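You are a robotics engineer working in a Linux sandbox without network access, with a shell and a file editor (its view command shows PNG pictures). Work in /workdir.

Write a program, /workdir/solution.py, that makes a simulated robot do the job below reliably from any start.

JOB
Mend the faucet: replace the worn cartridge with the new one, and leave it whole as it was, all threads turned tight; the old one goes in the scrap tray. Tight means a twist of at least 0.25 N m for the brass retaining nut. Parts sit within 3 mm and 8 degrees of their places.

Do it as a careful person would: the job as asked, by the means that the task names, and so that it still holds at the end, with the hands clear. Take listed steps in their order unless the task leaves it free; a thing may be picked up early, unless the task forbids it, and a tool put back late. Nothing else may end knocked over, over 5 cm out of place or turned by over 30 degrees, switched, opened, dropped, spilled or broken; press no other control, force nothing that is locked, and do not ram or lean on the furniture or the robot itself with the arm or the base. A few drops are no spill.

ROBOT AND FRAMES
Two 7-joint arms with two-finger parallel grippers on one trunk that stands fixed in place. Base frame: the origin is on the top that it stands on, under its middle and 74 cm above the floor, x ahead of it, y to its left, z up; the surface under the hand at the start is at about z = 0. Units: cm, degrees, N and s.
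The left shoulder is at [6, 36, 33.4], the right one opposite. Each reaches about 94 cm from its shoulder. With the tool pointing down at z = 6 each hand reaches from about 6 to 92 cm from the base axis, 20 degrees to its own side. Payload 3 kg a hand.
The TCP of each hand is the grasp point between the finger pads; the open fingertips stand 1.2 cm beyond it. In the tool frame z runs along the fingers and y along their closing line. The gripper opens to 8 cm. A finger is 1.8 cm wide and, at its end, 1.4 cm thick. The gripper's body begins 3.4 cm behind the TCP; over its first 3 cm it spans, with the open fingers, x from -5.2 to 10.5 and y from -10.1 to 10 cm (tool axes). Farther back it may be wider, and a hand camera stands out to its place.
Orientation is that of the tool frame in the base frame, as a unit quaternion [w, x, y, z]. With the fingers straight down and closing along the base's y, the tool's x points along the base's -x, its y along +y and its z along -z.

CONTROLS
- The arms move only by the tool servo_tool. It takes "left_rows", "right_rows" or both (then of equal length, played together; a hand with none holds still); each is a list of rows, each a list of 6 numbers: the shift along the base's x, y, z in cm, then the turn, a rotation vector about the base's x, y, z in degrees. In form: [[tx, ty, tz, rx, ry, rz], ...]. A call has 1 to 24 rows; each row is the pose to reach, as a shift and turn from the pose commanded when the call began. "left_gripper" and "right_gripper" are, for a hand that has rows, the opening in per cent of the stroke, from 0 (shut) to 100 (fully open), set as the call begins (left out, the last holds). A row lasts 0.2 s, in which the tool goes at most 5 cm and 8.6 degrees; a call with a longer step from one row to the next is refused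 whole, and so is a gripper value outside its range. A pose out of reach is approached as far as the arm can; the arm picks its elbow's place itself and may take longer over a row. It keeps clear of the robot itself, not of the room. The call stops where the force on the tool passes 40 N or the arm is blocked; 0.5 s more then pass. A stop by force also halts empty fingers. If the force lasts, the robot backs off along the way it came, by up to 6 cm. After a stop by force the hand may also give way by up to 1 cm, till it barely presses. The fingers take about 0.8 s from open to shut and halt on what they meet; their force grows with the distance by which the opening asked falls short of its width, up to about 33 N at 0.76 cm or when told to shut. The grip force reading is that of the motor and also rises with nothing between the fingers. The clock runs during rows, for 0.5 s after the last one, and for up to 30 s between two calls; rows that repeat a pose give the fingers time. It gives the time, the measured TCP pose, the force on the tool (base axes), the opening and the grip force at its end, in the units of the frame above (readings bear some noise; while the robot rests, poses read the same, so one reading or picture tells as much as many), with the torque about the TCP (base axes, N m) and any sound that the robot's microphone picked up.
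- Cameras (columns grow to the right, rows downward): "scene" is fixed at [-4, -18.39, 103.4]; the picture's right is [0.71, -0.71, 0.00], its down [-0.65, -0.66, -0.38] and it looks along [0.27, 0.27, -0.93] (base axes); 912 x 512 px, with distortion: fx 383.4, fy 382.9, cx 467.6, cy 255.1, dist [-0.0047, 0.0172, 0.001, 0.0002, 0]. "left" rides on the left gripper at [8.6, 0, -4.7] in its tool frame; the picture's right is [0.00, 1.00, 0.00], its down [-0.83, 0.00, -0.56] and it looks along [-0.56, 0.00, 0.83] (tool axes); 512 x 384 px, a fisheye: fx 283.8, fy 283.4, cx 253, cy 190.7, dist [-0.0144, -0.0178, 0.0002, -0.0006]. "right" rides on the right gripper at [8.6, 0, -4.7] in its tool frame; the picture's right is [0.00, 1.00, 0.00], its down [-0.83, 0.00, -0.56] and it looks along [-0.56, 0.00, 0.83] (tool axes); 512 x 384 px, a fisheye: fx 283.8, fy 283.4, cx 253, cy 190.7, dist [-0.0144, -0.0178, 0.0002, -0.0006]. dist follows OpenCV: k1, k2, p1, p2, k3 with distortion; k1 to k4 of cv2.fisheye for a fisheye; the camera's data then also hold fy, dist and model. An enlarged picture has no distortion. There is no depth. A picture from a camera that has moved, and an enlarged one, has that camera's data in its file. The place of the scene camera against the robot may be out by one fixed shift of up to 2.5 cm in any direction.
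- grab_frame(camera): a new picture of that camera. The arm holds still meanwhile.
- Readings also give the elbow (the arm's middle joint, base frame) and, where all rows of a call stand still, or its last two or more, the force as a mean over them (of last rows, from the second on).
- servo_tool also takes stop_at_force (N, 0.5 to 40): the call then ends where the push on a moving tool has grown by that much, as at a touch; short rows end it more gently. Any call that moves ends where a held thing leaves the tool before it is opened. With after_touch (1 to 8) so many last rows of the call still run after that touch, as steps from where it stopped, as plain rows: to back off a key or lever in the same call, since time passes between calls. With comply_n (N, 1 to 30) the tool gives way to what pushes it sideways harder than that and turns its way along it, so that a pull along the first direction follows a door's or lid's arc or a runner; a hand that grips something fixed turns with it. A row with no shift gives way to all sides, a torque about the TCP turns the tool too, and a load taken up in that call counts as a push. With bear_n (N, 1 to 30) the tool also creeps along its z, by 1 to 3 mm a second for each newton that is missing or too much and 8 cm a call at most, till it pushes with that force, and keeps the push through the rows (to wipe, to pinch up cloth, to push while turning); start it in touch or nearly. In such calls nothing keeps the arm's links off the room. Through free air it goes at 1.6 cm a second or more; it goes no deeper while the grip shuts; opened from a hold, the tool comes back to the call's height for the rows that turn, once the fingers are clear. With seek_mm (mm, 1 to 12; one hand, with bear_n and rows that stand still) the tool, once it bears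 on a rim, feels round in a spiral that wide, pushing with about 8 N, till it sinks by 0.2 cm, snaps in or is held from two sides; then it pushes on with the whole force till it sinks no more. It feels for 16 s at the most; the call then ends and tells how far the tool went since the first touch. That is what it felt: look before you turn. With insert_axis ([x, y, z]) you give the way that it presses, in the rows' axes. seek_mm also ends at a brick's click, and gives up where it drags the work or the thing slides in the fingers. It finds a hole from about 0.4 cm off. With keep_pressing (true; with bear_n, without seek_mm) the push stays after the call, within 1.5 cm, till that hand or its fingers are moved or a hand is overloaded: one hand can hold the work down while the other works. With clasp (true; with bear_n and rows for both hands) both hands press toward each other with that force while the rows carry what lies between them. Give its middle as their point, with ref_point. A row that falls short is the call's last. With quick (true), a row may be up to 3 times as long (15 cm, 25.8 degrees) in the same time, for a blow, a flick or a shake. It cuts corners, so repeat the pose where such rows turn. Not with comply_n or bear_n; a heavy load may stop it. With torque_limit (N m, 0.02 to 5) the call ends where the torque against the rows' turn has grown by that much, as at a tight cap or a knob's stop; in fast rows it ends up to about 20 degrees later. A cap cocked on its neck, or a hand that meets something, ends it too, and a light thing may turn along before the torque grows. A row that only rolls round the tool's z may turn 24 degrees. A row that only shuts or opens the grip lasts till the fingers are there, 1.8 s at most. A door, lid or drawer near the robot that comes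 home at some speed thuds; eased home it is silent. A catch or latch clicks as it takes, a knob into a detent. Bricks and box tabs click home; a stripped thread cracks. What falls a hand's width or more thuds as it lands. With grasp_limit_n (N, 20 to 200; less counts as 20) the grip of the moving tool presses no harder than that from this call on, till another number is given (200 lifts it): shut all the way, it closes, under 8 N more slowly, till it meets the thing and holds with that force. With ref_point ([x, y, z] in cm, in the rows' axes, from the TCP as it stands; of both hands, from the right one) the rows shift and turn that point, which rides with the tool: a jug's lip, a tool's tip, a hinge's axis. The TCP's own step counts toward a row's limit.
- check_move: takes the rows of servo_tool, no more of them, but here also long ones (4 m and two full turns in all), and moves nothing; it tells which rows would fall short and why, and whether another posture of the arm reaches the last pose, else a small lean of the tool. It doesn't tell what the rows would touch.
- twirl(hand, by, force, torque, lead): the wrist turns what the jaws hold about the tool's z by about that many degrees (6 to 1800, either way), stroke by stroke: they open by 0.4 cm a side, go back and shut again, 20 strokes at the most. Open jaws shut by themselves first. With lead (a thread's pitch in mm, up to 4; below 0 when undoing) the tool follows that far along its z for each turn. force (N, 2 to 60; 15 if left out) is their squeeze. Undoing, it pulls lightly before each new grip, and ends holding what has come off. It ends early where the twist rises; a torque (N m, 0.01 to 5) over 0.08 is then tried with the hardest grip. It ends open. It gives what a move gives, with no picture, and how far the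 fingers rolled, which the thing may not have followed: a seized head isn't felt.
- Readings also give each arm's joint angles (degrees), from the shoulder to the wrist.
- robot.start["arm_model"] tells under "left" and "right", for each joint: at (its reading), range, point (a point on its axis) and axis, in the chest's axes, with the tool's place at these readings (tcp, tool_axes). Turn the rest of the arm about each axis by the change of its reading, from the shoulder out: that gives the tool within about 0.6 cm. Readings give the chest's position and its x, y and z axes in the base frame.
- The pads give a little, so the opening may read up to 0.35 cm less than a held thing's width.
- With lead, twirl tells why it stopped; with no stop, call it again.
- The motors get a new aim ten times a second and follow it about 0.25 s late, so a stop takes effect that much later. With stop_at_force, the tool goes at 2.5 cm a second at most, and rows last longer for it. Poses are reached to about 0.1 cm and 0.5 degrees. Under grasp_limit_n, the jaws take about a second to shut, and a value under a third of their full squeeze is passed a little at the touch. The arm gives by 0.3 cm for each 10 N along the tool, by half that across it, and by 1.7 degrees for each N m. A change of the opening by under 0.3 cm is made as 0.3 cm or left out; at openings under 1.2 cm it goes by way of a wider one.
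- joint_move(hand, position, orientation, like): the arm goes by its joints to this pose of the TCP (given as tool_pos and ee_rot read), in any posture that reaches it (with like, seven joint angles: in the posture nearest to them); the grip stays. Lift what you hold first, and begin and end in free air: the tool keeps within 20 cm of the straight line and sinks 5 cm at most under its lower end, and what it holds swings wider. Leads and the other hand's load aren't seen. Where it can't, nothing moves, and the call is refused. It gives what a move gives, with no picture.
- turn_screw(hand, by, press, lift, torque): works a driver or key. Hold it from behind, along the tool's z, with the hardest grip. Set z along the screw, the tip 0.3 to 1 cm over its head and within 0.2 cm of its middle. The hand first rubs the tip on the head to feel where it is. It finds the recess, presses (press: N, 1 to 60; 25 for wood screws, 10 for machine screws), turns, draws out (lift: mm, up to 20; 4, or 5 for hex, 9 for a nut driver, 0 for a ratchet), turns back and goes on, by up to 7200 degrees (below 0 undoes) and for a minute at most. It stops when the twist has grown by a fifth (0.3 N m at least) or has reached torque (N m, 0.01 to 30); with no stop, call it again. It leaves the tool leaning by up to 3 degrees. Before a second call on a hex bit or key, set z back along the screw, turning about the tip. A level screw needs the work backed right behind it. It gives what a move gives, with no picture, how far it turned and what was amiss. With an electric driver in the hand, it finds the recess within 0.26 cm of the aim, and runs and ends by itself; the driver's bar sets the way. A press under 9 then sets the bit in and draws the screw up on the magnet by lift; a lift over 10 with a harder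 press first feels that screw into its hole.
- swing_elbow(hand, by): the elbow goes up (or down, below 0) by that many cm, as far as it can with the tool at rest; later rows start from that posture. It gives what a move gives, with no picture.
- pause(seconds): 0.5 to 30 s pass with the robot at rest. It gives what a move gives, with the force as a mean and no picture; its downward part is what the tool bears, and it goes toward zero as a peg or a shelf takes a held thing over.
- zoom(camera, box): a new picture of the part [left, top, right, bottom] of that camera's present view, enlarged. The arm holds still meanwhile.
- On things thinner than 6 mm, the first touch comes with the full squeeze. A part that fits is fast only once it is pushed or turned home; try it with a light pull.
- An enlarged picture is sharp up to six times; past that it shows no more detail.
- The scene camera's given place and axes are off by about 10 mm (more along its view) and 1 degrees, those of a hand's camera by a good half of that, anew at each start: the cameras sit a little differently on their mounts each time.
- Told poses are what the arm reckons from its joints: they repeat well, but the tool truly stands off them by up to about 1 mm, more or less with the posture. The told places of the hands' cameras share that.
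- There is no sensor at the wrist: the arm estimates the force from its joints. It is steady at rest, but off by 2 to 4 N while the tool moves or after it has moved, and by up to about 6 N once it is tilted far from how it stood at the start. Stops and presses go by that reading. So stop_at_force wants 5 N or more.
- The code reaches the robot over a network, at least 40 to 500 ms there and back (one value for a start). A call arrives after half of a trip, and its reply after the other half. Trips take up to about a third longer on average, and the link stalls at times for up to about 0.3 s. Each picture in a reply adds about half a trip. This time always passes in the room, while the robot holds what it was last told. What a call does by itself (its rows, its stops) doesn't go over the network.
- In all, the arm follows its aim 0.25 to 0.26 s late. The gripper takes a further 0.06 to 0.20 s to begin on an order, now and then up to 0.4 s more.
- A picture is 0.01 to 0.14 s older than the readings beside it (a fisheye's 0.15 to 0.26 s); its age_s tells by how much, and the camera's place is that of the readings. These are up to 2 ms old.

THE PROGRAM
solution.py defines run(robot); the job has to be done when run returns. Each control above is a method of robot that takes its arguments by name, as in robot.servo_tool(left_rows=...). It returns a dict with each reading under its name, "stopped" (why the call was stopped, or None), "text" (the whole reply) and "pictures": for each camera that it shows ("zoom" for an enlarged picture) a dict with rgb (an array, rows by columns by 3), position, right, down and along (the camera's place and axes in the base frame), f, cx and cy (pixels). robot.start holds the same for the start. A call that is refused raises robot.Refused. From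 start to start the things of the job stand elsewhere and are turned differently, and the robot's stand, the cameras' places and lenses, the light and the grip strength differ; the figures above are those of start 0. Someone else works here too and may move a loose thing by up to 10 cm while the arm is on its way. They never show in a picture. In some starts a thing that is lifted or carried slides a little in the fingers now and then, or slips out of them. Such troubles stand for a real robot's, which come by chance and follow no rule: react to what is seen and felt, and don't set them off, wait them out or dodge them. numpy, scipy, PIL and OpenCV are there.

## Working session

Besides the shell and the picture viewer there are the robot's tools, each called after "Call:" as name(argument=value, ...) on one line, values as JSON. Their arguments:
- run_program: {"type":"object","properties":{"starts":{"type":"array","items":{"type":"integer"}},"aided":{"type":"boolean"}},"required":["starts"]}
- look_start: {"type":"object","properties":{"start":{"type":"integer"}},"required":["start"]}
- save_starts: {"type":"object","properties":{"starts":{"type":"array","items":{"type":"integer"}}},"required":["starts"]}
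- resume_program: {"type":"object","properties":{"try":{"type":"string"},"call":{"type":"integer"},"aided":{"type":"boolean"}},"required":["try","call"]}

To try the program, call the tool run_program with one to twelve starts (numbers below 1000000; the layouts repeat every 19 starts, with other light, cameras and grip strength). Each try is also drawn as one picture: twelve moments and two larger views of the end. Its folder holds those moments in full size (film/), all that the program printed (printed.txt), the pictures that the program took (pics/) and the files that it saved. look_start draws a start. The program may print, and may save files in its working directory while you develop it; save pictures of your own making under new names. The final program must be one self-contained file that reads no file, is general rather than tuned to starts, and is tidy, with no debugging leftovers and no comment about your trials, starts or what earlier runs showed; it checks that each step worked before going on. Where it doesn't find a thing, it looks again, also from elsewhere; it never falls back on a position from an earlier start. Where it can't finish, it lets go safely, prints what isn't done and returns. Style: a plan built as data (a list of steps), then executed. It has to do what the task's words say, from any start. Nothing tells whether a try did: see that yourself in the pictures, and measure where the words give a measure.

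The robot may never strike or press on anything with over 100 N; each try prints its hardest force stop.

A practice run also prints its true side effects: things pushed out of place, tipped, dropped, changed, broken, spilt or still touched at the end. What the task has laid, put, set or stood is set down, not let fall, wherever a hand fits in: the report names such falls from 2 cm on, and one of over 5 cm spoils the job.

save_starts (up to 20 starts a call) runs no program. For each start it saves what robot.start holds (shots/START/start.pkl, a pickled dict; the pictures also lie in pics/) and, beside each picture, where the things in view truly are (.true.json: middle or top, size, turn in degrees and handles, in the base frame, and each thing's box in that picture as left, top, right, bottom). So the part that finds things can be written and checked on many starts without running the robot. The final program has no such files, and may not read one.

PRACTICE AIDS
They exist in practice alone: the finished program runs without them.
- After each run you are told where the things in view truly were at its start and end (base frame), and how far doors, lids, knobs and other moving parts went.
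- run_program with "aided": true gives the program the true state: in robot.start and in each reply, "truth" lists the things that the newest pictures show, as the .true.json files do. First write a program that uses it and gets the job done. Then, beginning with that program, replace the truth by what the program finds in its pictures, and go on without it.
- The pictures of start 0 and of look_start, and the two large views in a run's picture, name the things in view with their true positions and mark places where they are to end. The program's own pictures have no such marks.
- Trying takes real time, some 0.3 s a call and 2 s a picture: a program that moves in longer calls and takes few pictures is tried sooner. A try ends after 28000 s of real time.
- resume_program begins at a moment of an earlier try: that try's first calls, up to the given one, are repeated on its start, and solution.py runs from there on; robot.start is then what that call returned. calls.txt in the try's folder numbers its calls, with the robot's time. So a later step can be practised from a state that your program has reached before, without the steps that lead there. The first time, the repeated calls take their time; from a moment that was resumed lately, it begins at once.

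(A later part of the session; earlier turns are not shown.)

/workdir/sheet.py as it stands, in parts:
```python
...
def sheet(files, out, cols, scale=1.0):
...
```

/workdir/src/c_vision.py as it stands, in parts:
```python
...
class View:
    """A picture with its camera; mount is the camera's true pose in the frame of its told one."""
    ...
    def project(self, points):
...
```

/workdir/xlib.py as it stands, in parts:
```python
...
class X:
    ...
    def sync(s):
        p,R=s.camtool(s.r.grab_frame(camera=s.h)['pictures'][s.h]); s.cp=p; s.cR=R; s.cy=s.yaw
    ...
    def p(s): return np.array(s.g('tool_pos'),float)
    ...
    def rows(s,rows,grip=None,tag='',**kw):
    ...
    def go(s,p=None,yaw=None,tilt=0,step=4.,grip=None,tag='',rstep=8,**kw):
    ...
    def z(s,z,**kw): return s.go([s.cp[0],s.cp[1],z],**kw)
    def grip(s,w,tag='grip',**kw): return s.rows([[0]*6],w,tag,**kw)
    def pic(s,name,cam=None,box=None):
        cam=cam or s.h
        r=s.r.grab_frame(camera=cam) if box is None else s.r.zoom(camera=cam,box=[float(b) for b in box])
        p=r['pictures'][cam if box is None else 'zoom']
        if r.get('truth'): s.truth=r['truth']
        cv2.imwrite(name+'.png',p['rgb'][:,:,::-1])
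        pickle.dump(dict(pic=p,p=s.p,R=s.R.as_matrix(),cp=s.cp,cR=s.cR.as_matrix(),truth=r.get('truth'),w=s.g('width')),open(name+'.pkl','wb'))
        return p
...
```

```bash
cd /workdir && cat src/a_head.py src/b_geom.py src/c_vision.py && cat xlib.py dev.py meas.py sheet.py kin.py
```

```text
"""Replace the faucet's worn cartridge.

The parts are known by their shapes. The hand cameras are calibrated on the dots of the lever, every part is
found and measured in their pictures before it is gripped and again in the fingers, and every move is
checked against a model of the room and by the robot's own reach test.
"""
from collections import namedtuple
from itertools import product

import cv2
import numpy as np
from scipy.optimize import least_squares
from scipy.spatial.transform import Rotation


# ---------------------------------------------------------------- poses and shapes (cm, degrees)

UP = np.array([0.0, 0.0, 1.0])


def vec(*values):
    return np.array(values, float)


def unit(v):
    return v / np.maximum(np.linalg.norm(v, axis=-1, keepdims=True), 1e-9)


def turn(rx=0.0, ry=0.0, rz=0.0):
    return Rotation.from_rotvec([rx, ry, rz], degrees=True).as_matrix()


def turn_of(matrix):
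    return Rotation.from_matrix(matrix).as_rotvec(degrees=True)


def bearing(v):
    return float(np.degrees(np.arctan2(v[1], v[0])))


def wrap(angle, period=360.0):
    return (angle + period / 2) % period - period / 2


class Pose:
    """A rigid placement: the place p and the matrix R of the axes."""

    def __init__(self, p=(0, 0, 0), R=None):
        self.p = np.array(p, float)
        self.R = np.eye(3) if R is None else np.array(R, float)

    def __mul__(self, other):
        return Pose(self(other.p), self.R @ other.R)

    def __call__(self, points):
        return np.asarray(points, float) @ self.R.T + self.p

    def local(self, points):
        return (np.asarray(points, float) - self.p) @ self.R

    def inverse(self):
        return Pose(-self.p @ self.R, self.R.T)

    def moved(self, shift):
        return Pose(self.p + shift, self.R)

    @property
    def yaw(self):
        return bearing(self.R[:, 0])

    @property
    def lean(self):
        return float(np.degrees(np.arccos(np.clip(self.R[2, 2], -1, 1))))


def spread(a, b, pitch):
    """Points at about the given pitch on the line from a to b, and the line's direction at each."""
    count = max(2, int(np.linalg.norm(b - a) / pitch))
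    share = (np.arange(count)[:, None] + 0.5) / count
    return a + share * (b - a), np.tile(unit(b - a), (count, 1))


class Tube:
    """A cylinder, cone or regular prism about z, from z0 to z1, with an optional bore."""

    def __init__(self, z0, z1, radius, top_radius=None, bore=0.0, sides=0):
        self.z0, self.z1, self.r0, self.r1 = z0, z1, radius, top_radius or radius
        self.bore, self.sides = bore, sides

    def gap(self, q):
        """About how far the points lie outside of it (below 0: inside)."""
        r = np.hypot(q[..., 0], q[..., 1])
        if self.sides:
            half = np.pi / self.sides
            r = r * np.cos(np.arctan2(q[..., 1], q[..., 0]) % (2 * half) - half) / np.cos(half)
        height = self.z1 - self.z0
        outer = self.r0 + (self.r1 - self.r0) * np.clip((q[..., 2] - self.z0) / height, 0, 1)
        across = (r - outer) * height / np.hypot(height, self.r1 - self.r0)
        if self.bore:
            across = np.maximum(across, self.bore - r)
        along = np.maximum(self.z0 - q[..., 2], q[..., 2] - self.z1)
        return np.hypot(np.maximum(across, 0), np.maximum(along, 0)) + np.minimum(np.maximum(across, along), 0)

    def rim(self, radius, z, pitch):
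        if self.sides:
            a = np.arange(self.sides + 1) * 2 * np.pi / self.sides
            corners = np.c_[radius * np.cos(a), radius * np.sin(a), np.full(len(a), z)]
            return [spread(c, d, pitch) for c, d in zip(corners, corners[1:])]
        a = np.linspace(0, 2 * np.pi, max(8, int(2 * np.pi * radius / pitch)), endpoint=False)
        return [(np.c_[radius * np.cos(a), radius * np.sin(a), np.full(len(a), z)], np.c_[-np.sin(a), np.cos(a), 0 * a])]

    def edges(self, eye, pitch):
        """Points and directions of its rims and of its outline as seen from the eye."""
        found = self.rim(self.r0, self.z0, pitch) + self.rim(self.r1, self.z1, pitch)
        if self.bore:
            found += self.rim(self.bore, self.z0, pitch) + self.rim(self.bore, self.z1, pitch)
        level = self.r0 + (self.r1 - self.r0) * (eye[2] - self.z0) / (self.z1 - self.z0)
        away = np.hypot(eye[0], eye[1])
        if abs(level) < away:
            for side in (-1, 1):
                a = np.arctan2(eye[1], eye[0]) + side * np.arccos(level / away)
                if self.sides:
                    a = np.round(a * self.sides / (2 * np.pi)) * 2 * np.pi / self.sides
                out = vec(np.cos(a), np.sin(a), 0)
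                found.append(spread(self.r0 * out + self.z0 * UP, self.r1 * out + self.z1 * UP, pitch))
        return found


class Box:
    """A block between two corners, in a frame of its own."""

    def __init__(self, low, high, frame=None):
        low, high = vec(*low), vec(*high)
        self.half = abs(high - low) / 2
        self.frame = (frame or Pose()) * Pose((low + high) / 2)

    def gap(self, q):
        d = abs(self.frame.local(q)) - self.half
        return np.linalg.norm(np.maximum(d, 0), axis=-1) + np.minimum(d.max(axis=-1), 0)

    def edges(self, eye, pitch):
        found = []
        for axis, s, t in product(range(3), (-1, 1), (-1, 1)):
            ends = [self.frame(np.roll([e, s, t], axis) * self.half) for e in (-1, 1)]
            found.append(spread(*ends, pitch))
        return found


Solid = namedtuple("Solid", "shape pose")


def gap_to(solids, points):
    """The distance of each point from the nearest of the solids."""
    gaps = np.full(np.shape(points)[:-1], 99.0)
    for shape, pose in solids:
        q = pose.local(points)
        for piece in shape:
            gaps = np.minimum(gaps, piece.gap(q))
    return gaps


# ---------------------------------------------------------------- pictures

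class View:
    """A picture with its camera; mount is the camera's true pose in the frame of its told one."""

    def __init__(self, picture, mount=None):
        self.told = Pose(picture["position"], np.c_[picture["right"], picture["down"], picture["along"]])
        self.pose = self.told * (mount or Pose())
        self.rgb = np.asarray(picture["rgb"])
        self.size = vec(self.rgb.shape[1], self.rgb.shape[0])
        self.f = vec(picture["f"], picture.get("fy", picture["f"]))
        self.centre = vec(picture["cx"], picture["cy"])
        self.fisheye = picture.get("model") == "fisheye"
        self.dist = picture.get("dist")
        self.smoothed = {}

    def bend(self, angle):
        return angle * (1 + sum(k * angle ** (2 * i + 2) for i, k in enumerate(self.dist)))

    def project(self, points):
        c = self.pose.local(points)
        if self.fisheye:
            off = np.maximum(np.hypot(c[..., 0], c[..., 1]), 1e-9)
            scale = self.bend(np.minimum(np.arctan2(off, c[..., 2]), 1.5)) / off
        else:
            scale = 1 / np.maximum(c[..., 2], 1e-3)
        return c[..., :2] * scale[..., None] * self.f + self.centre

    def cast(self, pixels, z):
        """The points at height z that the pixels show."""
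        d = (np.asarray(pixels, float) - self.centre) / self.f
        if self.fisheye:
            off = np.maximum(np.linalg.norm(d, axis=-1, keepdims=True), 1e-9)
            angles = np.linspace(0, 1.4, 141)
            d = d * np.tan(np.interp(off, self.bend(angles), angles)) / off
        rays = np.concatenate([d, np.ones_like(d[..., :1])], axis=-1) @ self.pose.R.T
        return self.pose.p + rays * (z - self.pose.p[2]) / np.minimum(rays[..., 2:], -0.05)

    def shows(self, pixels, margin=3):
        inside = ((pixels > margin) & (pixels < self.size - 1 - margin)).all(axis=-1)
        return inside & (np.linalg.norm(pixels - self.size / 2, axis=-1) < 285) if self.fisheye else inside

    def scale(self, point):
        """Pixels per cm at that point."""
        c = self.pose.local(point)
        return self.f[0] / max(np.linalg.norm(c) if self.fisheye else c[2], 1.0)

    def tone(self, blur):
        """The smoothed picture on a logarithmic scale, on which shade leaves the contrasts as they are."""
        if blur not in self.smoothed:
            self.smoothed[blur] = np.log(cv2.GaussianBlur(self.rgb.astype(np.float32), (0, 0), blur) + 25)
        return self.smoothed[blur]


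def sample(image, pixels):
    """The image's values at the pixels, which come as rows by columns by 2."""
    return cv2.remap(image, pixels.astype(np.float32), None, cv2.INTER_LINEAR, borderMode=cv2.BORDER_REPLICATE)


def outline(solid, eye, pitch, others=()):
    """The edges of the solid that can be seen from the eye: points and directions in the solid's frame."""
    shape, pose = solid
    pairs = [pair for piece in shape for pair in piece.edges(pose.local(eye), pitch)]
    points, along = (np.concatenate(column) for column in zip(*pairs))
    world = pose(points)
    steps = np.r_[np.arange(0.06, 1, 0.08), np.arange(1, 9, 0.2)]
    rays = world[:, None] + unit(eye - world)[:, None] * steps[:, None]
    seen = (gap_to([solid, *others], rays) > -0.015).all(axis=1)
    return points[seen], along[seen]


def edge_normals(view, points, along):
    pixels = view.project(points)
    tangent = unit(view.project(points + 0.02 * along) - pixels)
    return pixels, np.stack([-tangent[..., 1], tangent[..., 0]], axis=-1)


def find_edges(view, pixels, normals, reach):
    """How far along its normal the picture's edge lies from each pixel, and that edge's contrast."""
    offsets = np.arange(-np.ceil(reach) - 2, np.ceil(reach) + 3)
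    tangents = normals[:, ::-1] * [1, -1]
    line = pixels[:, None] + offsets[:, None] * normals[:, None]
    profile = sum(sample(view.tone(1.0), line + side * tangents[:, None]) for side in (-2, -1, 0, 1, 2)) / 5
    slope = np.linalg.norm(profile[:, 2:] - profile[:, :-2], axis=-1) / 2
    left, mid, right = slope[:, :-2], slope[:, 1:-1], slope[:, 2:]
    merit = np.where((mid >= left) & (mid > right), np.minimum(mid, 0.04 + 0.2 * mid), 0)
    best = np.argmax(merit * np.exp(-0.5 * (offsets[2:-2] / reach) ** 2), axis=1)[:, None]
    left, mid, right, merit = (np.take_along_axis(a, best, 1)[:, 0] for a in (left, mid, right, merit))
    nudge = np.clip(0.5 * (left - right) / np.minimum(left - 2 * mid + right, -1e-9), -0.5, 0.5)
    return offsets[2:-2][best[:, 0]] + nudge, np.where(merit > 0, mid, 0)
import numpy as np, cv2, pickle
from scipy.spatial.transform import Rotation as Rot
np.set_printoptions(precision=3, suppress=True, linewidth=160)
DOWN=Rot.from_quat([0,1,0,0])
MT=np.array([8.575,-0.017,-4.745]); MR=Rot.from_rotvec([-26.825,-26.805,87.075],degrees=True)
def ori(yaw,tilt=0): return Rot.from_euler('z',yaw,degrees=True)*DOWN*Rot.from_euler('y',tilt,degrees=True)
class X:
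    def __init__(s,robot,hand='right'):
        s.r=robot; s.h=hand; s.last=robot.start; s.truth=robot.start.get('truth',[]); s.sync()
    def sync(s):
        p,R=s.camtool(s.r.grab_frame(camera=s.h)['pictures'][s.h]); s.cp=p; s.cR=R; s.cy=s.yaw
    def camtool(s,p):
        R=Rot.from_matrix(np.array([p['right'],p['down'],p['along']]).T)*MR.inv()
        return p['position']-R.apply(MT),R
    def g(s,k): return s.last[s.h+'_'+k]
    @property
    def p(s): return np.array(s.g('tool_pos'),float)
    @property
    def R(s):
        w,x,y,z=s.g('ee_rot'); return Rot.from_quat([x,y,z,w])
    @property
    def yaw(s):
        m=s.R.as_matrix(); y=np.degrees(np.arctan2(-m[1,0],-m[0,0]))
        j=s.g('joint angles'); p=s.p
        sg=1 if s.h=='right' else -1; est=np.degrees(np.arctan2(p[1]+36*sg,p[0]-6))-sg*j[6]
        return y+360*round((est-y)/360)
    def take(s,r,tag=''):
        if s.h+'_tool_pos' in r: s.last=r
        if r.get('truth'): s.truth=r['truth']
        extra={k:v for k,v in r.items() if not k.startswith(('left','right','chest','stop')) and k not in('text','pictures','truth','time_s','stopped')}
        if tag: print(f"{tag} t={r.get('time_s')} p={s.p} y={s.yaw:.1f} F={s.g('ft_force')} Tz={s.g('wrist_torque')[2]} w={s.g('width')} gf={s.g('grasp_force')}",(r['stopped'] or '')[:90],extra or '')
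        return r
    def rows(s,rows,grip=None,tag='',**kw):
        a={s.h+'_rows':[[float(v) for v in r] for r in rows]}
        if grip is not None: a[s.h+'_gripper']=float(np.clip(grip/8*100,0,100))
        r=s.take(s.r.servo_tool(**a,**kw),tag)
        if 'out of reach' in r['text']: print('SHORT',[l for l in r['text'].split('\n') if 'out of reach' in l])
        if r['stopped'] or 'out of reach' in r['text'] or 'bear_n' in kw or 'comply_n' in kw: s.sync()
        else:
            s.cp=s.cp+np.array(rows[-1][:3]); s.cR=Rot.from_rotvec(rows[-1][3:],degrees=True)*s.cR; s.cy+=rows[-1][5]
        return r
    def go(s,p=None,yaw=None,tilt=0,step=4.,grip=None,tag='',rstep=8,**kw):
        p=s.cp if p is None else np.array(p,float); yaw=s.cy if yaw is None else yaw
        while True:
            dy=yaw-s.cy; f=min(1,min(150,22*rstep)/max(abs(dy),1e-6), 23*step/max(np.linalg.norm(p-s.cp),1e-6)); ty=s.cy+dy*f
            d=(p-s.cp)*f; rv=(ori(ty,tilt)*s.cR.inv()).as_rotvec(degrees=True)
            n=int(max(1,np.ceil(np.linalg.norm(d)/step),np.ceil(np.linalg.norm(rv)/rstep)))
            r=s.rows([np.r_[d,rv]*(i+1)/n for i in range(n)],grip,tag,**kw)
            if r['stopped']: return r
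            s.cy=ty
            if f>=1: return r
    def z(s,z,**kw): return s.go([s.cp[0],s.cp[1],z],**kw)
    def grip(s,w,tag='grip',**kw): return s.rows([[0]*6],w,tag,**kw)
    def pic(s,name,cam=None,box=None):
        cam=cam or s.h
        r=s.r.grab_frame(camera=cam) if box is None else s.r.zoom(camera=cam,box=[float(b) for b in box])
        p=r['pictures'][cam if box is None else 'zoom']
        if r.get('truth'): s.truth=r['truth']
        cv2.imwrite(name+'.png',p['rgb'][:,:,::-1])
        pickle.dump(dict(pic=p,p=s.p,R=s.R.as_matrix(),cp=s.cp,cR=s.cR.as_matrix(),truth=r.get('truth'),w=s.g('width')),open(name+'.pkl','wb'))
        return p
    def at(s,name,P,half=70):
        c=(s.cR*MR).inv().apply(np.array(P)-s.cp-s.cR.apply(MT)); th=np.arctan2(np.hypot(c[0],c[1]),c[2]); u=c[:2]/np.hypot(c[0],c[1])*th*283.6+[253,190.7]
        u=np.clip(u,[half,half],[511-half,383-half])
        return s.pic(name,box=[u[0]-half,u[1]-half,u[0]+half,u[1]+half])
    def T(s,name):
        for t in s.truth:
            if t['name']==name: return t
    def tell(s,*names):
        for t in s.truth:
            if (not names and t['name'] not in('leaflet','scrap tray')) or t['name'] in names: print('    ',*[v for k,v in t.items()])
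    def twirl(s,**kw):
        r=s.take(s.r.twirl(hand=s.h,**kw),'twirl'); print('   |',[l for l in r['text'].split('\n') if not l.startswith(('left','right_','chest','time'))]); s.sync(); return r
import glob, pickle, sys
for f in sorted(glob.glob('/workdir/src/[a-z]_*.py')): exec(compile(open(f).read(),f,'exec'))
from sheet import sheet
np.set_printoptions(precision=3, suppress=True, linewidth=170)
def draw(view, solid, others=(), im=None, col=(0,255,255), pitch=.12):
    im=view.rgb[:,:,::-1].copy() if im is None else im
    P,T=outline(solid,view.pose.p,pitch,others)
    for u in view.project(solid.pose(P)):
        if view.shows(u,0): cv2.circle(im,(int(u[0]*8),int(u[1]*8)),6,col,-1,cv2.LINE_AA,3)
    return im
from dev import *
L=lambda r,n: pickle.load(open(f'runs/{r}_start1/{n}.pkl','rb'))
def dots(rgb):
    f=cv2.GaussianBlur(rgb.astype(np.float32),(0,0),1); out=[]
    for sc in ((f[...,0]-f[...,1])/(f[...,0]+f[...,1]+10),(f[...,2]-f[...,0])/(f[...,0]+f[...,2]+10)):
        n,l,st,c=cv2.connectedComponentsWithStats((sc>.2).astype(np.uint8))
        out.append(min([(np.hypot(*(c[i]-256)),c[i]) for i in range(1,n) if 800<st[i,4]<5000 and st[i,4]>.7*st[i,2]*st[i,3]],key=lambda a:a[0])[1])
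    return np.array(out)
D=[L('004',f'c{k}')['pic'] for k in range(12)]; U=[dots(d['rgb']) for d in D]
def res(q):
    m=Pose(q[:3],turn(*q[3:6])); P=q[6:].reshape(2,3)
    return np.r_[np.concatenate([((v.project(P)-u)/v.scale(P[0])).ravel() for v,u in ((View(d,m),u) for d,u in zip(D,U))]),P[:,2].mean()-ZD]
ZD=16.1
q=least_squares(res,np.r_[np.zeros(6),17.5,.6,16,17.5,-.6,16]).x; M=Pose(q[:3],turn(*q[3:6])); print(q)
def measure(make,par,views,pose,fixed=(),show=None):
    names=[k for k in par if k not in fixed]; V=[View(L(*v)['pic'],M) for v in views]
    x=np.r_[[par[k] for k in names],np.zeros(3*len(V)),np.zeros(4)]; n=len(names)
    def build(x,i):
        p=dict(par); p.update(zip(names,x[:n])); return Solid(make(**p),Pose(pose.p+x[-4:-1]+x[n+3*i:n+3*i+3],turn(rz=x[-1])@pose.R))
    for reach in (.25,.2,.12,.08,.05,.04,.03):
        A=[];b=[]
        for i,v in enumerate(V):
            s=build(x,i); P,T=outline(s,v.pose.p,.08); W=s.pose(P); u,nn=edge_normals(v,W,T@s.pose.R.T); ok=v.shows(u,8); W,u,nn=W[ok],u[ok],nn[ok]; k=v.scale(s.pose.p)
            off,c=find_edges(v,u,nn,max(2,reach*k)); w=np.clip(c/.03,0,1)/(1+(off/k/(reach/3))**2)
            J=[]
            def cloud(s):
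                pr=[p for pc in s.shape for p in pc.edges(s.pose.local(v.pose.p),.08)]; return s.pose(np.concatenate([p[0] for p in pr]))
            C0=cloud(s); idx=np.array([np.argmin(((C0-w_)**2).sum(1)) for w_ in W])
            for j in range(len(x)):
                for e in (1e-4,-1e-4):
                    y=x.copy(); y[j]+=e; C=cloud(build(y,i))
                    if len(C)==len(C0): break
                J.append(((v.project(C[idx])-u)*nn).sum(1)/e/k)
            A.append(np.array(J).T*w[:,None]**.5); b.append(off/k*w**.5)
        pr=np.r_[np.full(n,.1),np.full(3*len(V),2.),.01,.01,.01,.001]; x0=np.r_[[par[k] for k in names],np.zeros(len(x)-n)]
        x=x+np.linalg.lstsq(np.vstack(A+[np.diag(pr)]),np.r_[np.concatenate(b),pr*(x0-x)],rcond=None)[0]
    print({k:round(float(a),3) for k,a in zip(names,x)},'pos',pose.p+x[-4:-1],'yaw',round(x[-1],1))
    for i,v in enumerate(V): show.append(draw(v,build(x,i)))
if __name__=='__main__':
    S=[]; F=vec(17.47,.03,0)
    measure(lambda ro,ri,h:[Tube(0,h,ro,bore=ri),Box((-ro,-.35,h-.7),(-ri,.35,h))],dict(ro=2.25,ri=1.85,h=2.5),[('011','b0'),('011','b1'),('011','b2')],Pose(F+[0,0,8.5]),('h',),S)
    measure(lambda rb,hb,rn,hn,s,ch,h:[Tube(0,hb,rb),Tube(hb,hn,rn),Box((-s,-s,hn),(s,s,h-ch)),Box((-s+ch,-s+ch,h-ch-.001),(s-ch,s-ch,h))],dict(rb=1.75,hb=2.6,rn=1.12,hn=4.6,s=.5,ch=.1,h=6.8),[('011','w1'),('011','r0'),('011','r1'),('009','n0')],Pose(F+[0,0,8.5]),('h',),S)
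    measure(lambda ro,ri,h:[Tube(0,h,ro,bore=ri)],dict(ro=1.77,ri=1.22,h=1.),[('011','r0'),('011','r1')],Pose(F+[0,0,11.1]),(),S)
    measure(lambda ro,ri,h,t:[Tube(0,h-t,ro,bore=2.3,sides=12),Tube(h-t,h,ro,bore=ri,sides=12)],dict(ro=2.6,ri=1.3,h=2.5,t=.4),[('009','n0'),('009','n1')],Pose(F+[0,0,10]),(),S)
    measure(lambda ro,ri,h,hs,rt:[Tube(0,hs,ro),Tube(hs,h,ro,rt,bore=ri)],dict(ro=2.93,ri=1.3,h=3.1,hs=2.1,rt=2),[('005','d0'),('005','d1'),('005','d2')],Pose(F+[0,0,10.4]),(),S)
    sheet(S,'v/a.png',5,.75)
import sys, cv2, numpy as np
def sheet(files, out, cols, scale=1.0):
    ims=[cv2.imread(f) if isinstance(f,str) else f for f in files]
    h=max(i.shape[0] for i in ims); w=max(i.shape[1] for i in ims)
    rows=(len(ims)+cols-1)//cols
    S=np.zeros((rows*h,cols*w,3),np.uint8)
    for k,i in enumerate(ims):
        S[(k//cols)*h:(k//cols)*h+i.shape[0],(k%cols)*w:(k%cols)*w+i.shape[1]]=i
    if scale!=1: S=cv2.resize(S,None,fx=scale,fy=scale,interpolation=cv2.INTER_AREA if scale<1 else cv2.INTER_CUBIC)
    cv2.imwrite(out,S)
if __name__=='__main__':
    sheet(sys.argv[4:],sys.argv[1],int(sys.argv[2]),float(sys.argv[3]))
import numpy as np, pickle
from scipy.spatial.transform import Rotation as Rot
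from scipy.optimize import least_squares
np.set_printoptions(precision=2, suppress=True, linewidth=160)
st=pickle.load(open('/workdir/shots/1/start.pkl','rb'))
def fk(h,q):
    m=st['arm_model'][h]; R=np.eye(3); t=np.array([0,0,33.4]); pts=[]
    for a,p,ax,v in zip(m['at'],m['point'],m['axis'],q):
        p=np.array(p); pts.append(R@p+t); r=Rot.from_rotvec(np.array(ax)*(v-a),degrees=True).as_matrix(); t=t+R@(p-r@p); R=R@r
    return R@m['tcp']+t, R@np.array(m['tool_axes']).T, np.array(pts)
if __name__=='__main__':
    for h in('left','right'):
        p,R,pts=fk(h,np.zeros(7)); print(h,p,R,pts,sep='\n')
        m=st['arm_model'][h]
        for i in range(7):
            q=np.zeros(7); q[i]=1; print(Rot.from_matrix(fk(h,q)[1]@R.T).as_rotvec(degrees=True),end=' ')
    print(fk('right',[-44.1, -71.3, 67.1, 172.2, 64.9, 74.4, -126.6])[0],fk('right',[68.8, -14.9, 3.7, 159.2, 1.5, 35.5, -178.7])[0])
```

View /workdir/start0/pics/000_scene.png

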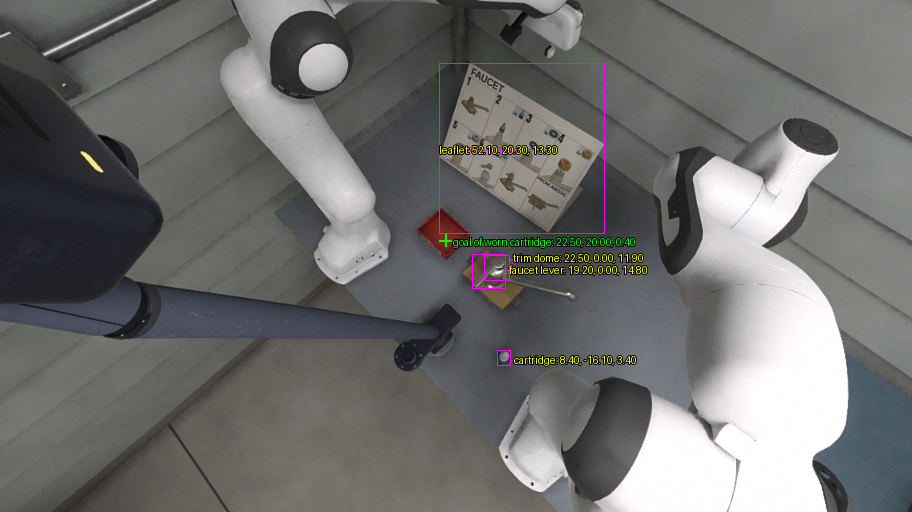

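```bash
cd /workdir && cat runs/011_start1/printed.txt | head -80; cat shots/0/pics/*scene*.true.json | head -60; ls shots/0 shots/0/pics runs/011_start1 runs/003_start1
```

```text
up t=186.7 p=[17.56 -0.04 14.05] y=121.1 F=[-0.2, -0.6, -3.7] Tz=-0.07 w=5.12 gf=43.3  
down t=195.1 p=[ 46.04 -27.91   2.04] y=120.0 F=[1.6, 0.4, 0.6] Tz=-0.17 w=5.12 gf=43.0 stopped in row 9 (right hand): the force on the tool changed by as much as was asked; the  
grip t=196.3 p=[ 46.03 -27.91   2.03] y=120.0 F=[1.5, 0.4, 0.4] Tz=-0.17 w=8.0 gf=0.0  
     brass retaining nut [46.0, -27.9, 1.3] [5.4, 5.1, 2.5] -61.0 0 [0.0, 2.5]
     pressure ring [17.5, 0.0, 11.6] [3.8, 3.6, 1.0] -89.0 0 [11.1, 12.1]
     worn cartridge [17.3, 0.0, 11.9] [3.5, 3.9, 6.8] -89.0 0 [8.5, 15.3]
grip t=209.6 p=[17.5   0.07 12.57] y=90.2 F=[0.4, 1.4, -0.1] Tz=0.22 w=3.9 gf=0.0  
grip t=210.5 p=[17.49  0.07 12.56] y=90.2 F=[0.5, 1.3, -0.1] Tz=0.21 w=3.56 gf=17.0  
grip t=211.6 p=[17.49  0.07 12.56] y=90.2 F=[0.4, 1.3, 0.0] Tz=0.22 w=3.52 gf=42.1  
up t=213.9 p=[17.5   0.02 13.95] y=90.2 F=[1.2, -1.2, -1.2] Tz=-0.1 w=3.52 gf=42.0  
     pressure ring [17.5, 0.0, 17.1] [3.8, 3.6, 1.0] -89.0 0 [16.6, 17.6]
     worn cartridge [17.3, 0.0, 11.9] [3.5, 3.9, 6.8] -89.0 0 [8.5, 15.3]
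SHORT ["right hand out of reach, approached as far as the arm can: row 8 (row 8: the arm would meet the robot's body; short by 1.9 cm and 0.0 degrees)"]
SHORT ['right hand out of reach, approached as far as the arm can: row 1 (row 1: joint 2, 4 at its end (1 is at the shoulder); short by 2.9 cm and 0.0 degrees)']
down t=221.6 p=[ 29.24 -25.73  15.69] y=90.1 F=[-0.2, -0.6, -0.6] Tz=-0.04 w=3.52 gf=42.6  
SHORT ['right hand out of reach, approached as far as the arm can: row 11 (row 11: joint 2, 4 at its end (1 is at the shoulder); short by 0.3 cm and 0.0 degrees)']
down t=224.7 p=[ 29.46 -25.63  14.05] y=90.1 F=[2.1, 0.3, 1.1] Tz=0.14 w=3.52 gf=42.7  
SHORT ['right hand out of reach, approached as far as the arm can: row 12 (row 12: joint 2, 4 at its end (1 is at the shoulder); short by 0.3 cm and 0.0 degrees)']
down t=230.2 p=[ 29.49 -25.67  10.58] y=90.1 F=[1.6, -0.2, 1.7] Tz=0.09 w=3.52 gf=42.9  
down t=235.6 p=[ 29.22 -25.72   7.19] y=90.2 F=[1.9, 1.2, -0.8] Tz=-0.01 w=3.52 gf=42.5  
down t=240.8 p=[ 29.15 -25.76   3.68] y=90.2 F=[1.9, 0.2, 0.0] Tz=-0.03 w=3.52 gf=42.5  
down t=245.6 p=[ 29.04 -25.87   1.4 ] y=90.2 F=[2.6, 1.4, 1.1] Tz=-0.05 w=3.52 gf=42.4 stopped in row 18 (right hand): the force on the tool changed by as much as was asked; the 
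grip t=246.8 p=[ 29.04 -25.87   1.4 ] y=90.2 F=[2.7, 1.5, 0.3] Tz=-0.04 w=5.02 gf=0.1  
     pressure ring [29.0, -25.9, 0.5] [3.8, 3.6, 1.0] -89.0 0 [0.0, 1.0]
SHORT ['right hand out of reach, approached as far as the arm can: row 1 (row 1: joint 4 at its end (1 is at the shoulder); short by 0.5 cm and 0.0 degrees)']
SHORT ["right hand out of reach, approached as far as the arm can: row 7 (row 7: the arm would meet the robot's body; short by 2.2 cm and 0.0 degrees)"]
grip t=256.3 p=[17.48  0.1  12.83] y=-0.1 F=[0.3, -1.7, 1.9] Tz=-0.05 w=2.24 gf=43.8  
up t=259.4 p=[17.44  0.11 13.97] y=-0.1 F=[1.3, 0.1, -1.0] Tz=-0.03 w=2.24 gf=43.9  
up t=261.5 p=[17.45  0.04 16.98] y=0.0 F=[1.5, 0.4, -1.1] Tz=-0.13 w=2.24 gf=44.3  
     worn cartridge [17.3, 0.0, 18.1] [3.5, 3.9, 6.8] -89.0 0 [14.7, 21.5]
tray t=265.9 p=[17.53 17.45 18.99] y=78.1 F=[1.4, 0.1, 0.3] Tz=-0.09 w=0.0 gf=30.7 stopped in row 11 (right hand): the held thing left the tool; the commanded pose is now th {'heard': 'thud'}
[29.3, 16.9, 49.0, 126.5, -18.4, 43.8, 12.6]
down t=269.8 p=[17.59 17.48  5.12] y=78.1 F=[1.3, -1.8, 1.3] Tz=0.15 w=0.0 gf=30.8 stopped in row 9 (right hand): the force on the tool changed by as much as was asked; the  
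grip t=271.2 p=[17.53 17.46  5.15] y=78.1 F=[-0.1, 0.4, 1.2] Tz=0.07 w=5.02 gf=0.0  
     worn cartridge [20.8, 19.0, 2.0] [3.5, 3.9, 6.8] 166.0 90 [-0.6, 4.6]
{"time_s": 0.0, "things": [{"name": "cartridge", "centre": [8.4, -16.1, 3.4], "size": [3.5, 3.9, 6.8], "yaw": -75.0, "tilt": 0, "foot_top_z": [0.0, 6.8], "box": [497, 350, 510, 365]}, {"name": "faucet lever", "centre": [19.2, 0.0, 14.8], "size": [3.8, 10.4, 2.2], "yaw": -90.0, "tilt": 4, "foot_top_z": [13.3, 16.3], "box": [472, 254, 505, 288]}, {"name": "trim dome", "centre": [22.5, 0.0, 11.9], "size": [6.2, 5.9, 3.1], "yaw": -90.0, "tilt": 0, "foot_top_z": [10.4, 13.5], "box": [484, 255, 509, 280]}, {"name": "scrap tray", "top": [22.5, 20.0, 0.4], "size": [11.0, 9.0], "yaw": -90.0}, {"name": "leaflet", "centre": [52.1, 20.3, 13.3], "size": [42.0, 19.3, 26.5], "yaw": -85.0, "tilt": 0, "foot_top_z": [0.0, 26.5], "box": [439, 63, 604, 233]}]}runs/003_start1:
a0.pkl
a0.png
a1.pkl
a1.png
a10.pkl
a10.png
a2.pkl
a2.png
a3.pkl
a3.png
a4.pkl
a4.png
a5.pkl
a5.png
a6.pkl
a6.png
a7.pkl
a7.png
a8.pkl
a8.png
a9.pkl
a9.png
calls.txt
film
film.png
pics
printed.txt
solution.py

runs/011_start1:
b0.pkl
b0.png
b1.pkl
b1.png
b2.pkl
b2.png
calls.txt
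film
film.png
n4.pkl
n4.png
n5.pkl
n5.png
pics
printed.txt
r0.pkl
r0.png
r1.pkl
r1.png
r2.pkl
r2.png
r3.pkl
r3.png
r4.pkl
r4.png
r5.pkl
r5.png
solution.py
w0.pkl
w0.png
w1.pkl
w1.png
w2.pkl
w2.png
w3.pkl
w3.png
w4.pkl
w4.png

shots/0:
pics
start.pkl

shots/0/pics:
000_left.json
000_left.png
000_left.true.json
000_right.json
000_right.png
000_right.true.json
000_scene.json
000_scene.png
000_scene.true.json
```

```bash
cd /workdir && python3 sheet.py v/a.png 4 0.75 runs/003_start1/a{0,1,2,3,4,5,6,7,8,9,10}.png && python3 sheet.py v/b.png 5 0.62 runs/011_start1/{n4,n5,r0,r1,r2,r3,r4,r5,w0,w1,w2,w3,w4,b0,b1}.png runs/005_start1/{l0,l1,l2,d0,d3}.png; cat runs/003_start1/solution.py | tail -25
```

```text
        p=r['pictures'][cam if box is None else 'zoom']
        if r.get('truth'): s.truth=r['truth']
        cv2.imwrite(name+'.png',p['rgb'][:,:,::-1])
        pickle.dump(dict(pic=p,p=s.p,R=s.R.as_matrix(),truth=r.get('truth'),w=s.g('width')),open(name+'.pkl','wb'))
        return p
    def T(s,name):
        for t in s.truth:
            if t['name']==name: return t
    def tell(s):
        for t in s.truth: print('    ',t)
def run(robot):
    x=X(robot); F=np.array(x.T('trim dome')['centre'])*[1,1,0]
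    x.go([x.p[0],x.p[1],38]); r=x.go([32,-10,36],60); print(r['text'])
    x.go(F+[0,0,30],90); x.pic('a0'); 
    x.go(F+[0,0,19],90); x.pic('a1'); x.pic('a2',box=(150,130,360,290)); print(x.g('joint angles'))
    x.go(F+[0,0,19],90); x.go(F+[0,0,19],90)
    x.go(F+[0,0,19],180); x.pic('a3'); print(x.g('joint angles'))
    x.go(F+[0,0,19],250); x.pic('a4'); print(x.g('joint angles'))
    x.go(F+[0,0,19],0); x.pic('a5'); print(x.g('joint angles'))
    x.go(F+[0,0,19],-40); x.pic('a6'); print(x.g('joint angles'))
    x.go(F+[0,0,19],0); x.go(F+[0,0,14.4],0); x.pic('a7')
    x.grip(0); x.pic('a8')
    for i in range(6):
        x.rows([[0,0,.15,0,0,0],[0,0,.3,0,0,0]],tag='pull')
    x.go(F+[0,0,20],0); x.pic('a9'); x.pic('a10','scene'); x.tell()
```

View /workdir/v/a.png

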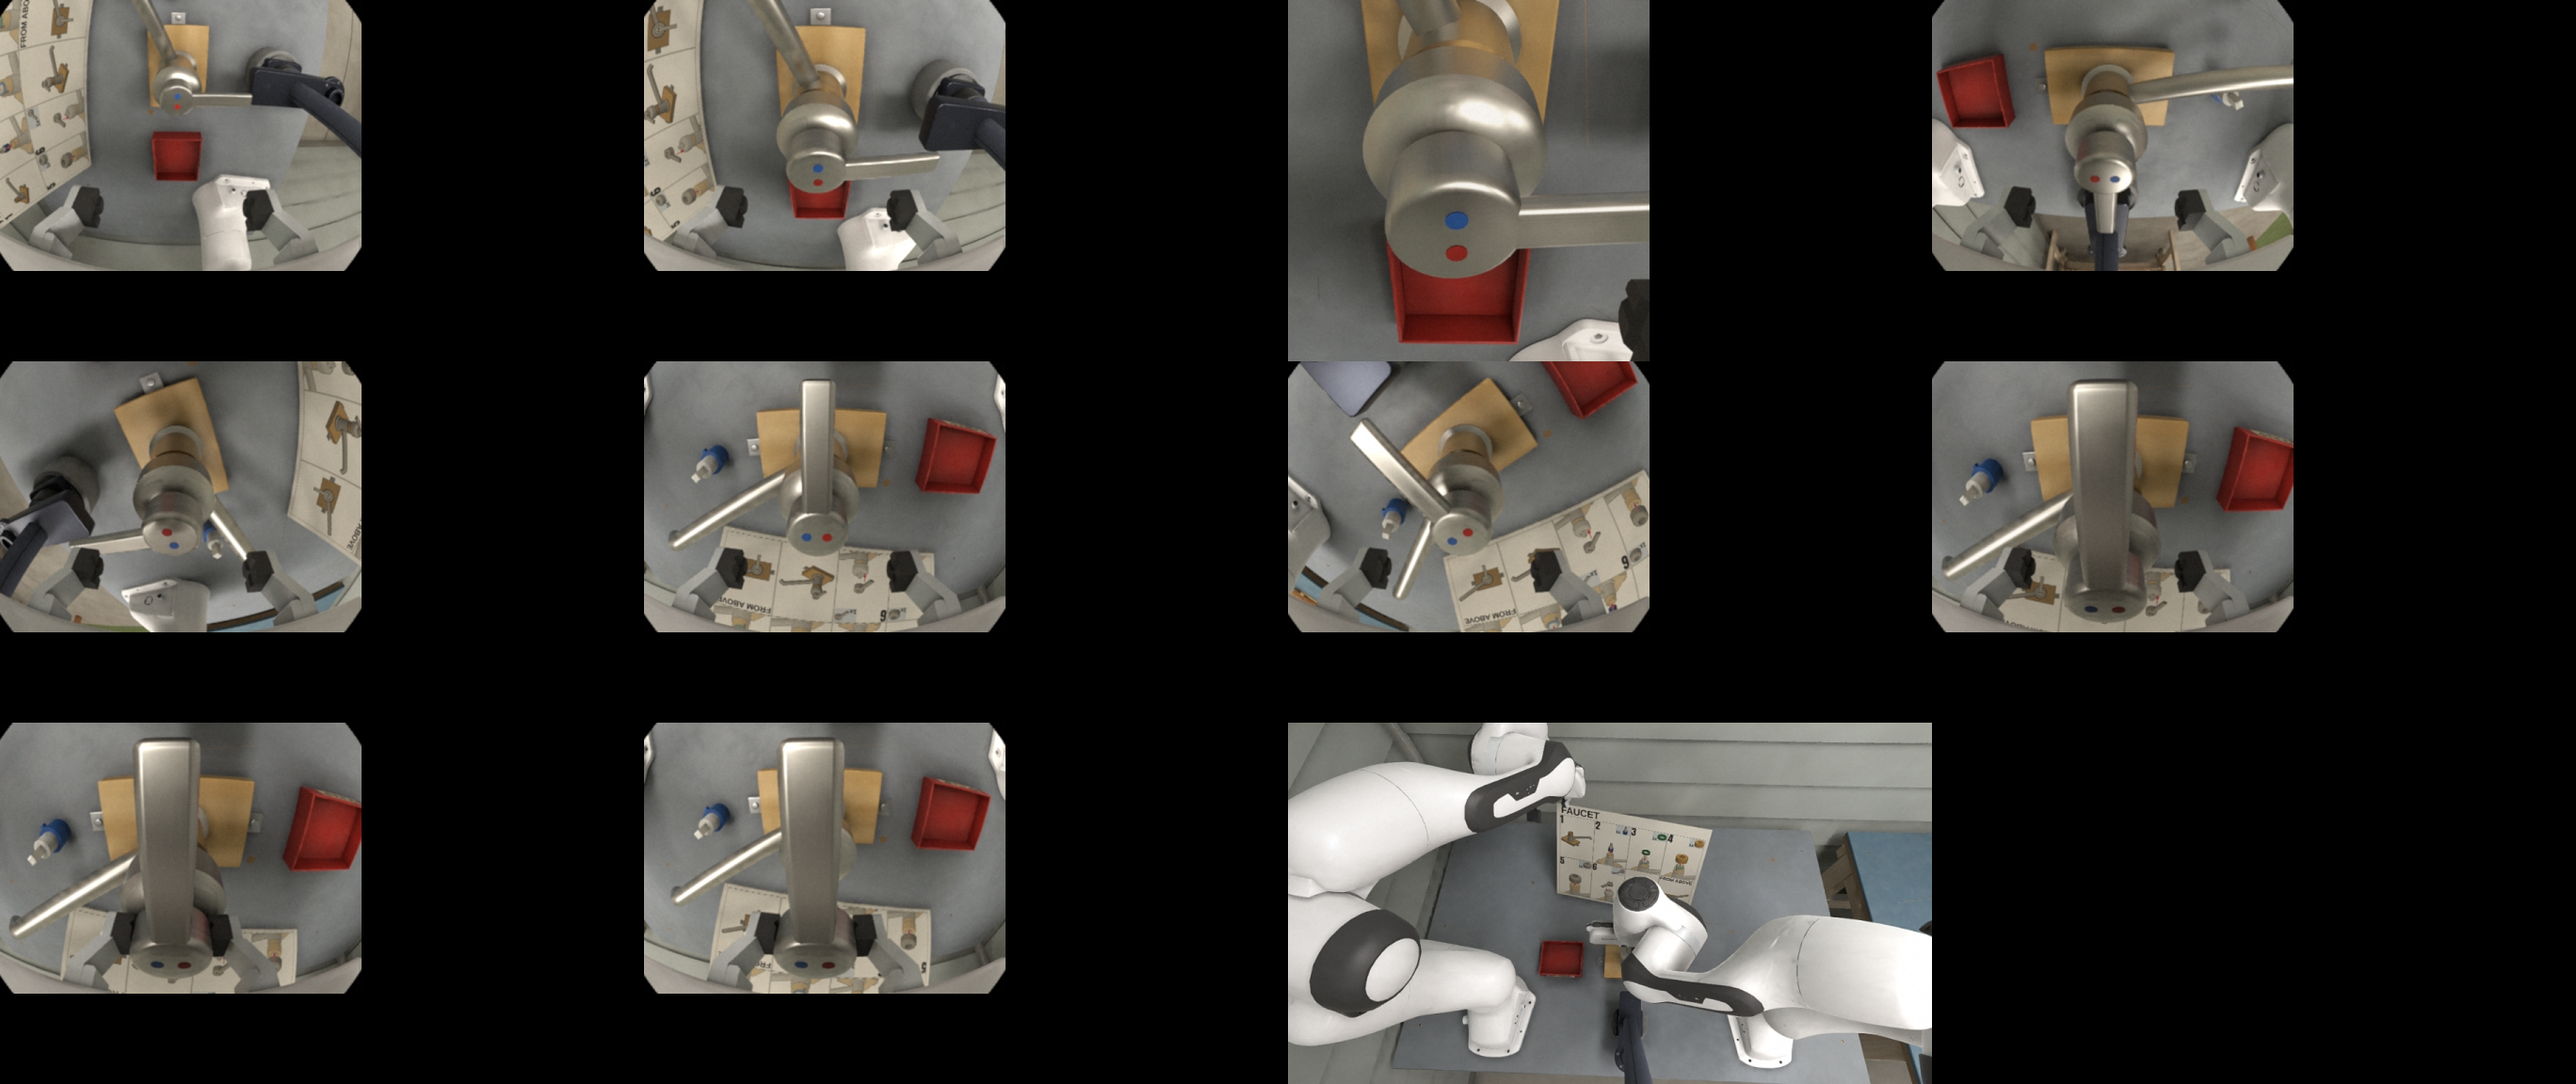

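View /workdir/v/b.png

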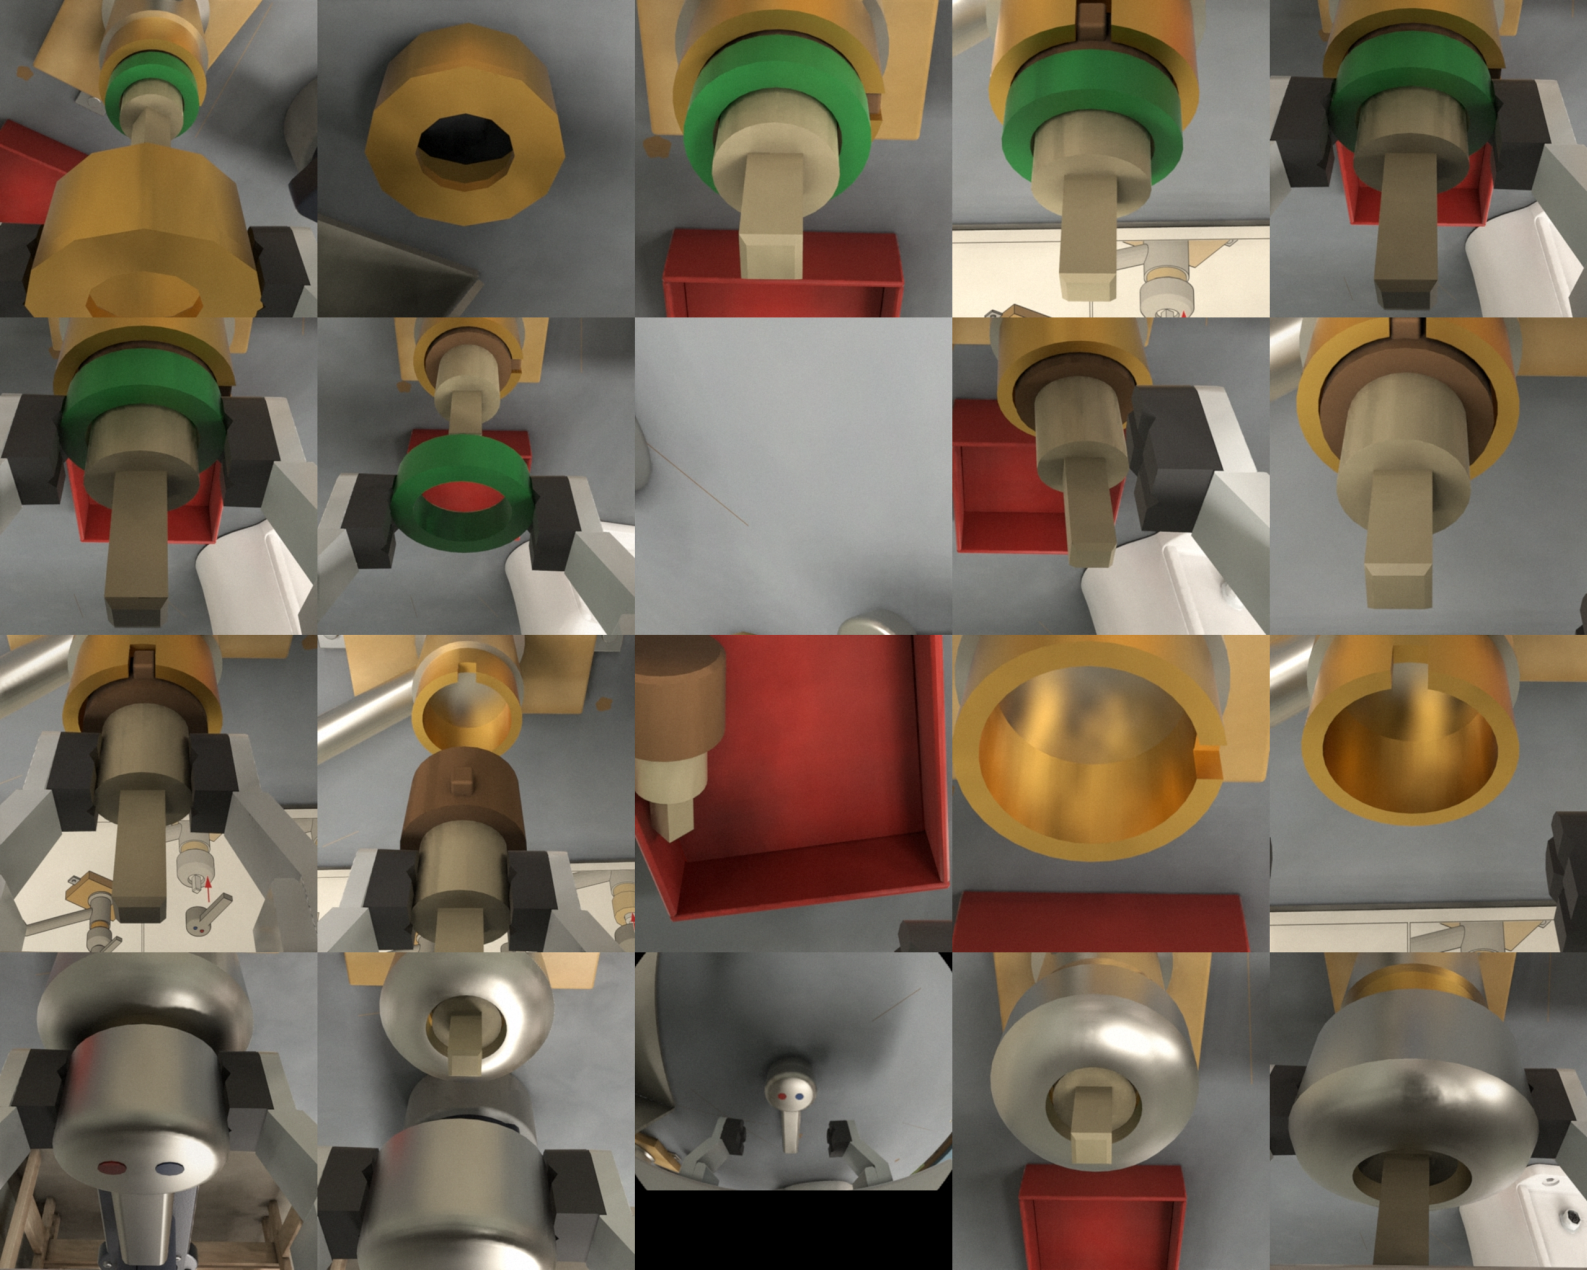

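```bash
cd /workdir && cat > e.py <<'EOF'
def run(robot):
    R=X(robot,'right'); Lf=X(robot,'left')
    R.z(45); Lf.z(42)
    Lf.go([42,10,42],0); R.go([45,-14,45],-90,tilt=-50,tag='r')
    print(R.r.grab_frame(camera='right')['pictures']['right']['along'])
    k=0
    def shot(n):
        R.rows([[0]*6]); p=R.pic(n); d=pickle.load(open(n+'.pkl','rb')); Lf.sync(); d['other']=(Lf.cp,Lf.cR.as_matrix()); d['w']=R.last['left_width']; pickle.dump(d,open(n+'.pkl','wb'))
    for yaw in (0,-45,-90,-135,-180,-260):
        Lf.go(yaw=yaw,tag='l'); shot(f'h{k}'); k+=1
    Lf.go(yaw=-90); Lf.grip(2.3); shot(f'h{k}'); k+=1
    Lf.go(yaw=-180); shot(f'h{k}'); k+=1
    Lf.z(45); Lf.go([50,36,45],-90)
    R.go([35,-10,40],180,tilt=0)
    R.go([20,-12,28],150,tilt=-20,tag='m'); R.pic('m0')
    R.go([20,12,28],210,tilt=-20,tag='m'); R.pic('m1')
    R.go([14,0,28],180,tilt=15,tag='m'); R.pic('m2')
EOF
cat xlib.py e.py > solution.py
python3 - <<'EOF'
from dev import *
S=[]
for k in range(0,19):
    st=pickle.load(open(f'shots/{k}/start.pkl','rb')); p=st['pictures']['scene']; v=View(p); u=v.project(vec(2,0,5)).astype(int)
    im=np.pad(p['rgb'][:,:,::-1],((60,60),(60,60),(0,0)))[u[1]:u[1]+120,u[0]:u[0]+120]; S.append(cv2.resize(im,(300,300),interpolation=cv2.INTER_CUBIC)); print(k,p['position'],end=' ')
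sheet(S,'v/a.png',7,.9)
EOF
```

```text
0 [ -4.   -18.39 103.4 ] 1 [-6.85  3.37 99.95] 2 [-7.81 -0.88 85.83] 3 [ -1.34   5.95 102.38] 4 [-8.06 -0.83 85.62] 5 [ -1.21 -12.43 102.19] 6 [-26.47  23.36 135.23] 7 [ -2.81  -4.81 102.3 ] 8 [  0.86 -15.73 103.46] 9 [-11.17 -23.82  90.11] 10 [-9.17 -1.36 84.93] 11 [-17.84 -24.73  94.7 ] 12 [ -2.18 -14.73 103.25] 13 [ -9.63  11.34 110.39] 14 [-11.02   0.91 108.38] 15 [-1.56 13.74 95.98] 16 [-19.54   2.45 142.91] 17 [-0.41  2.04 97.04] 18 [ -5.19   5.24 105.65] 
```

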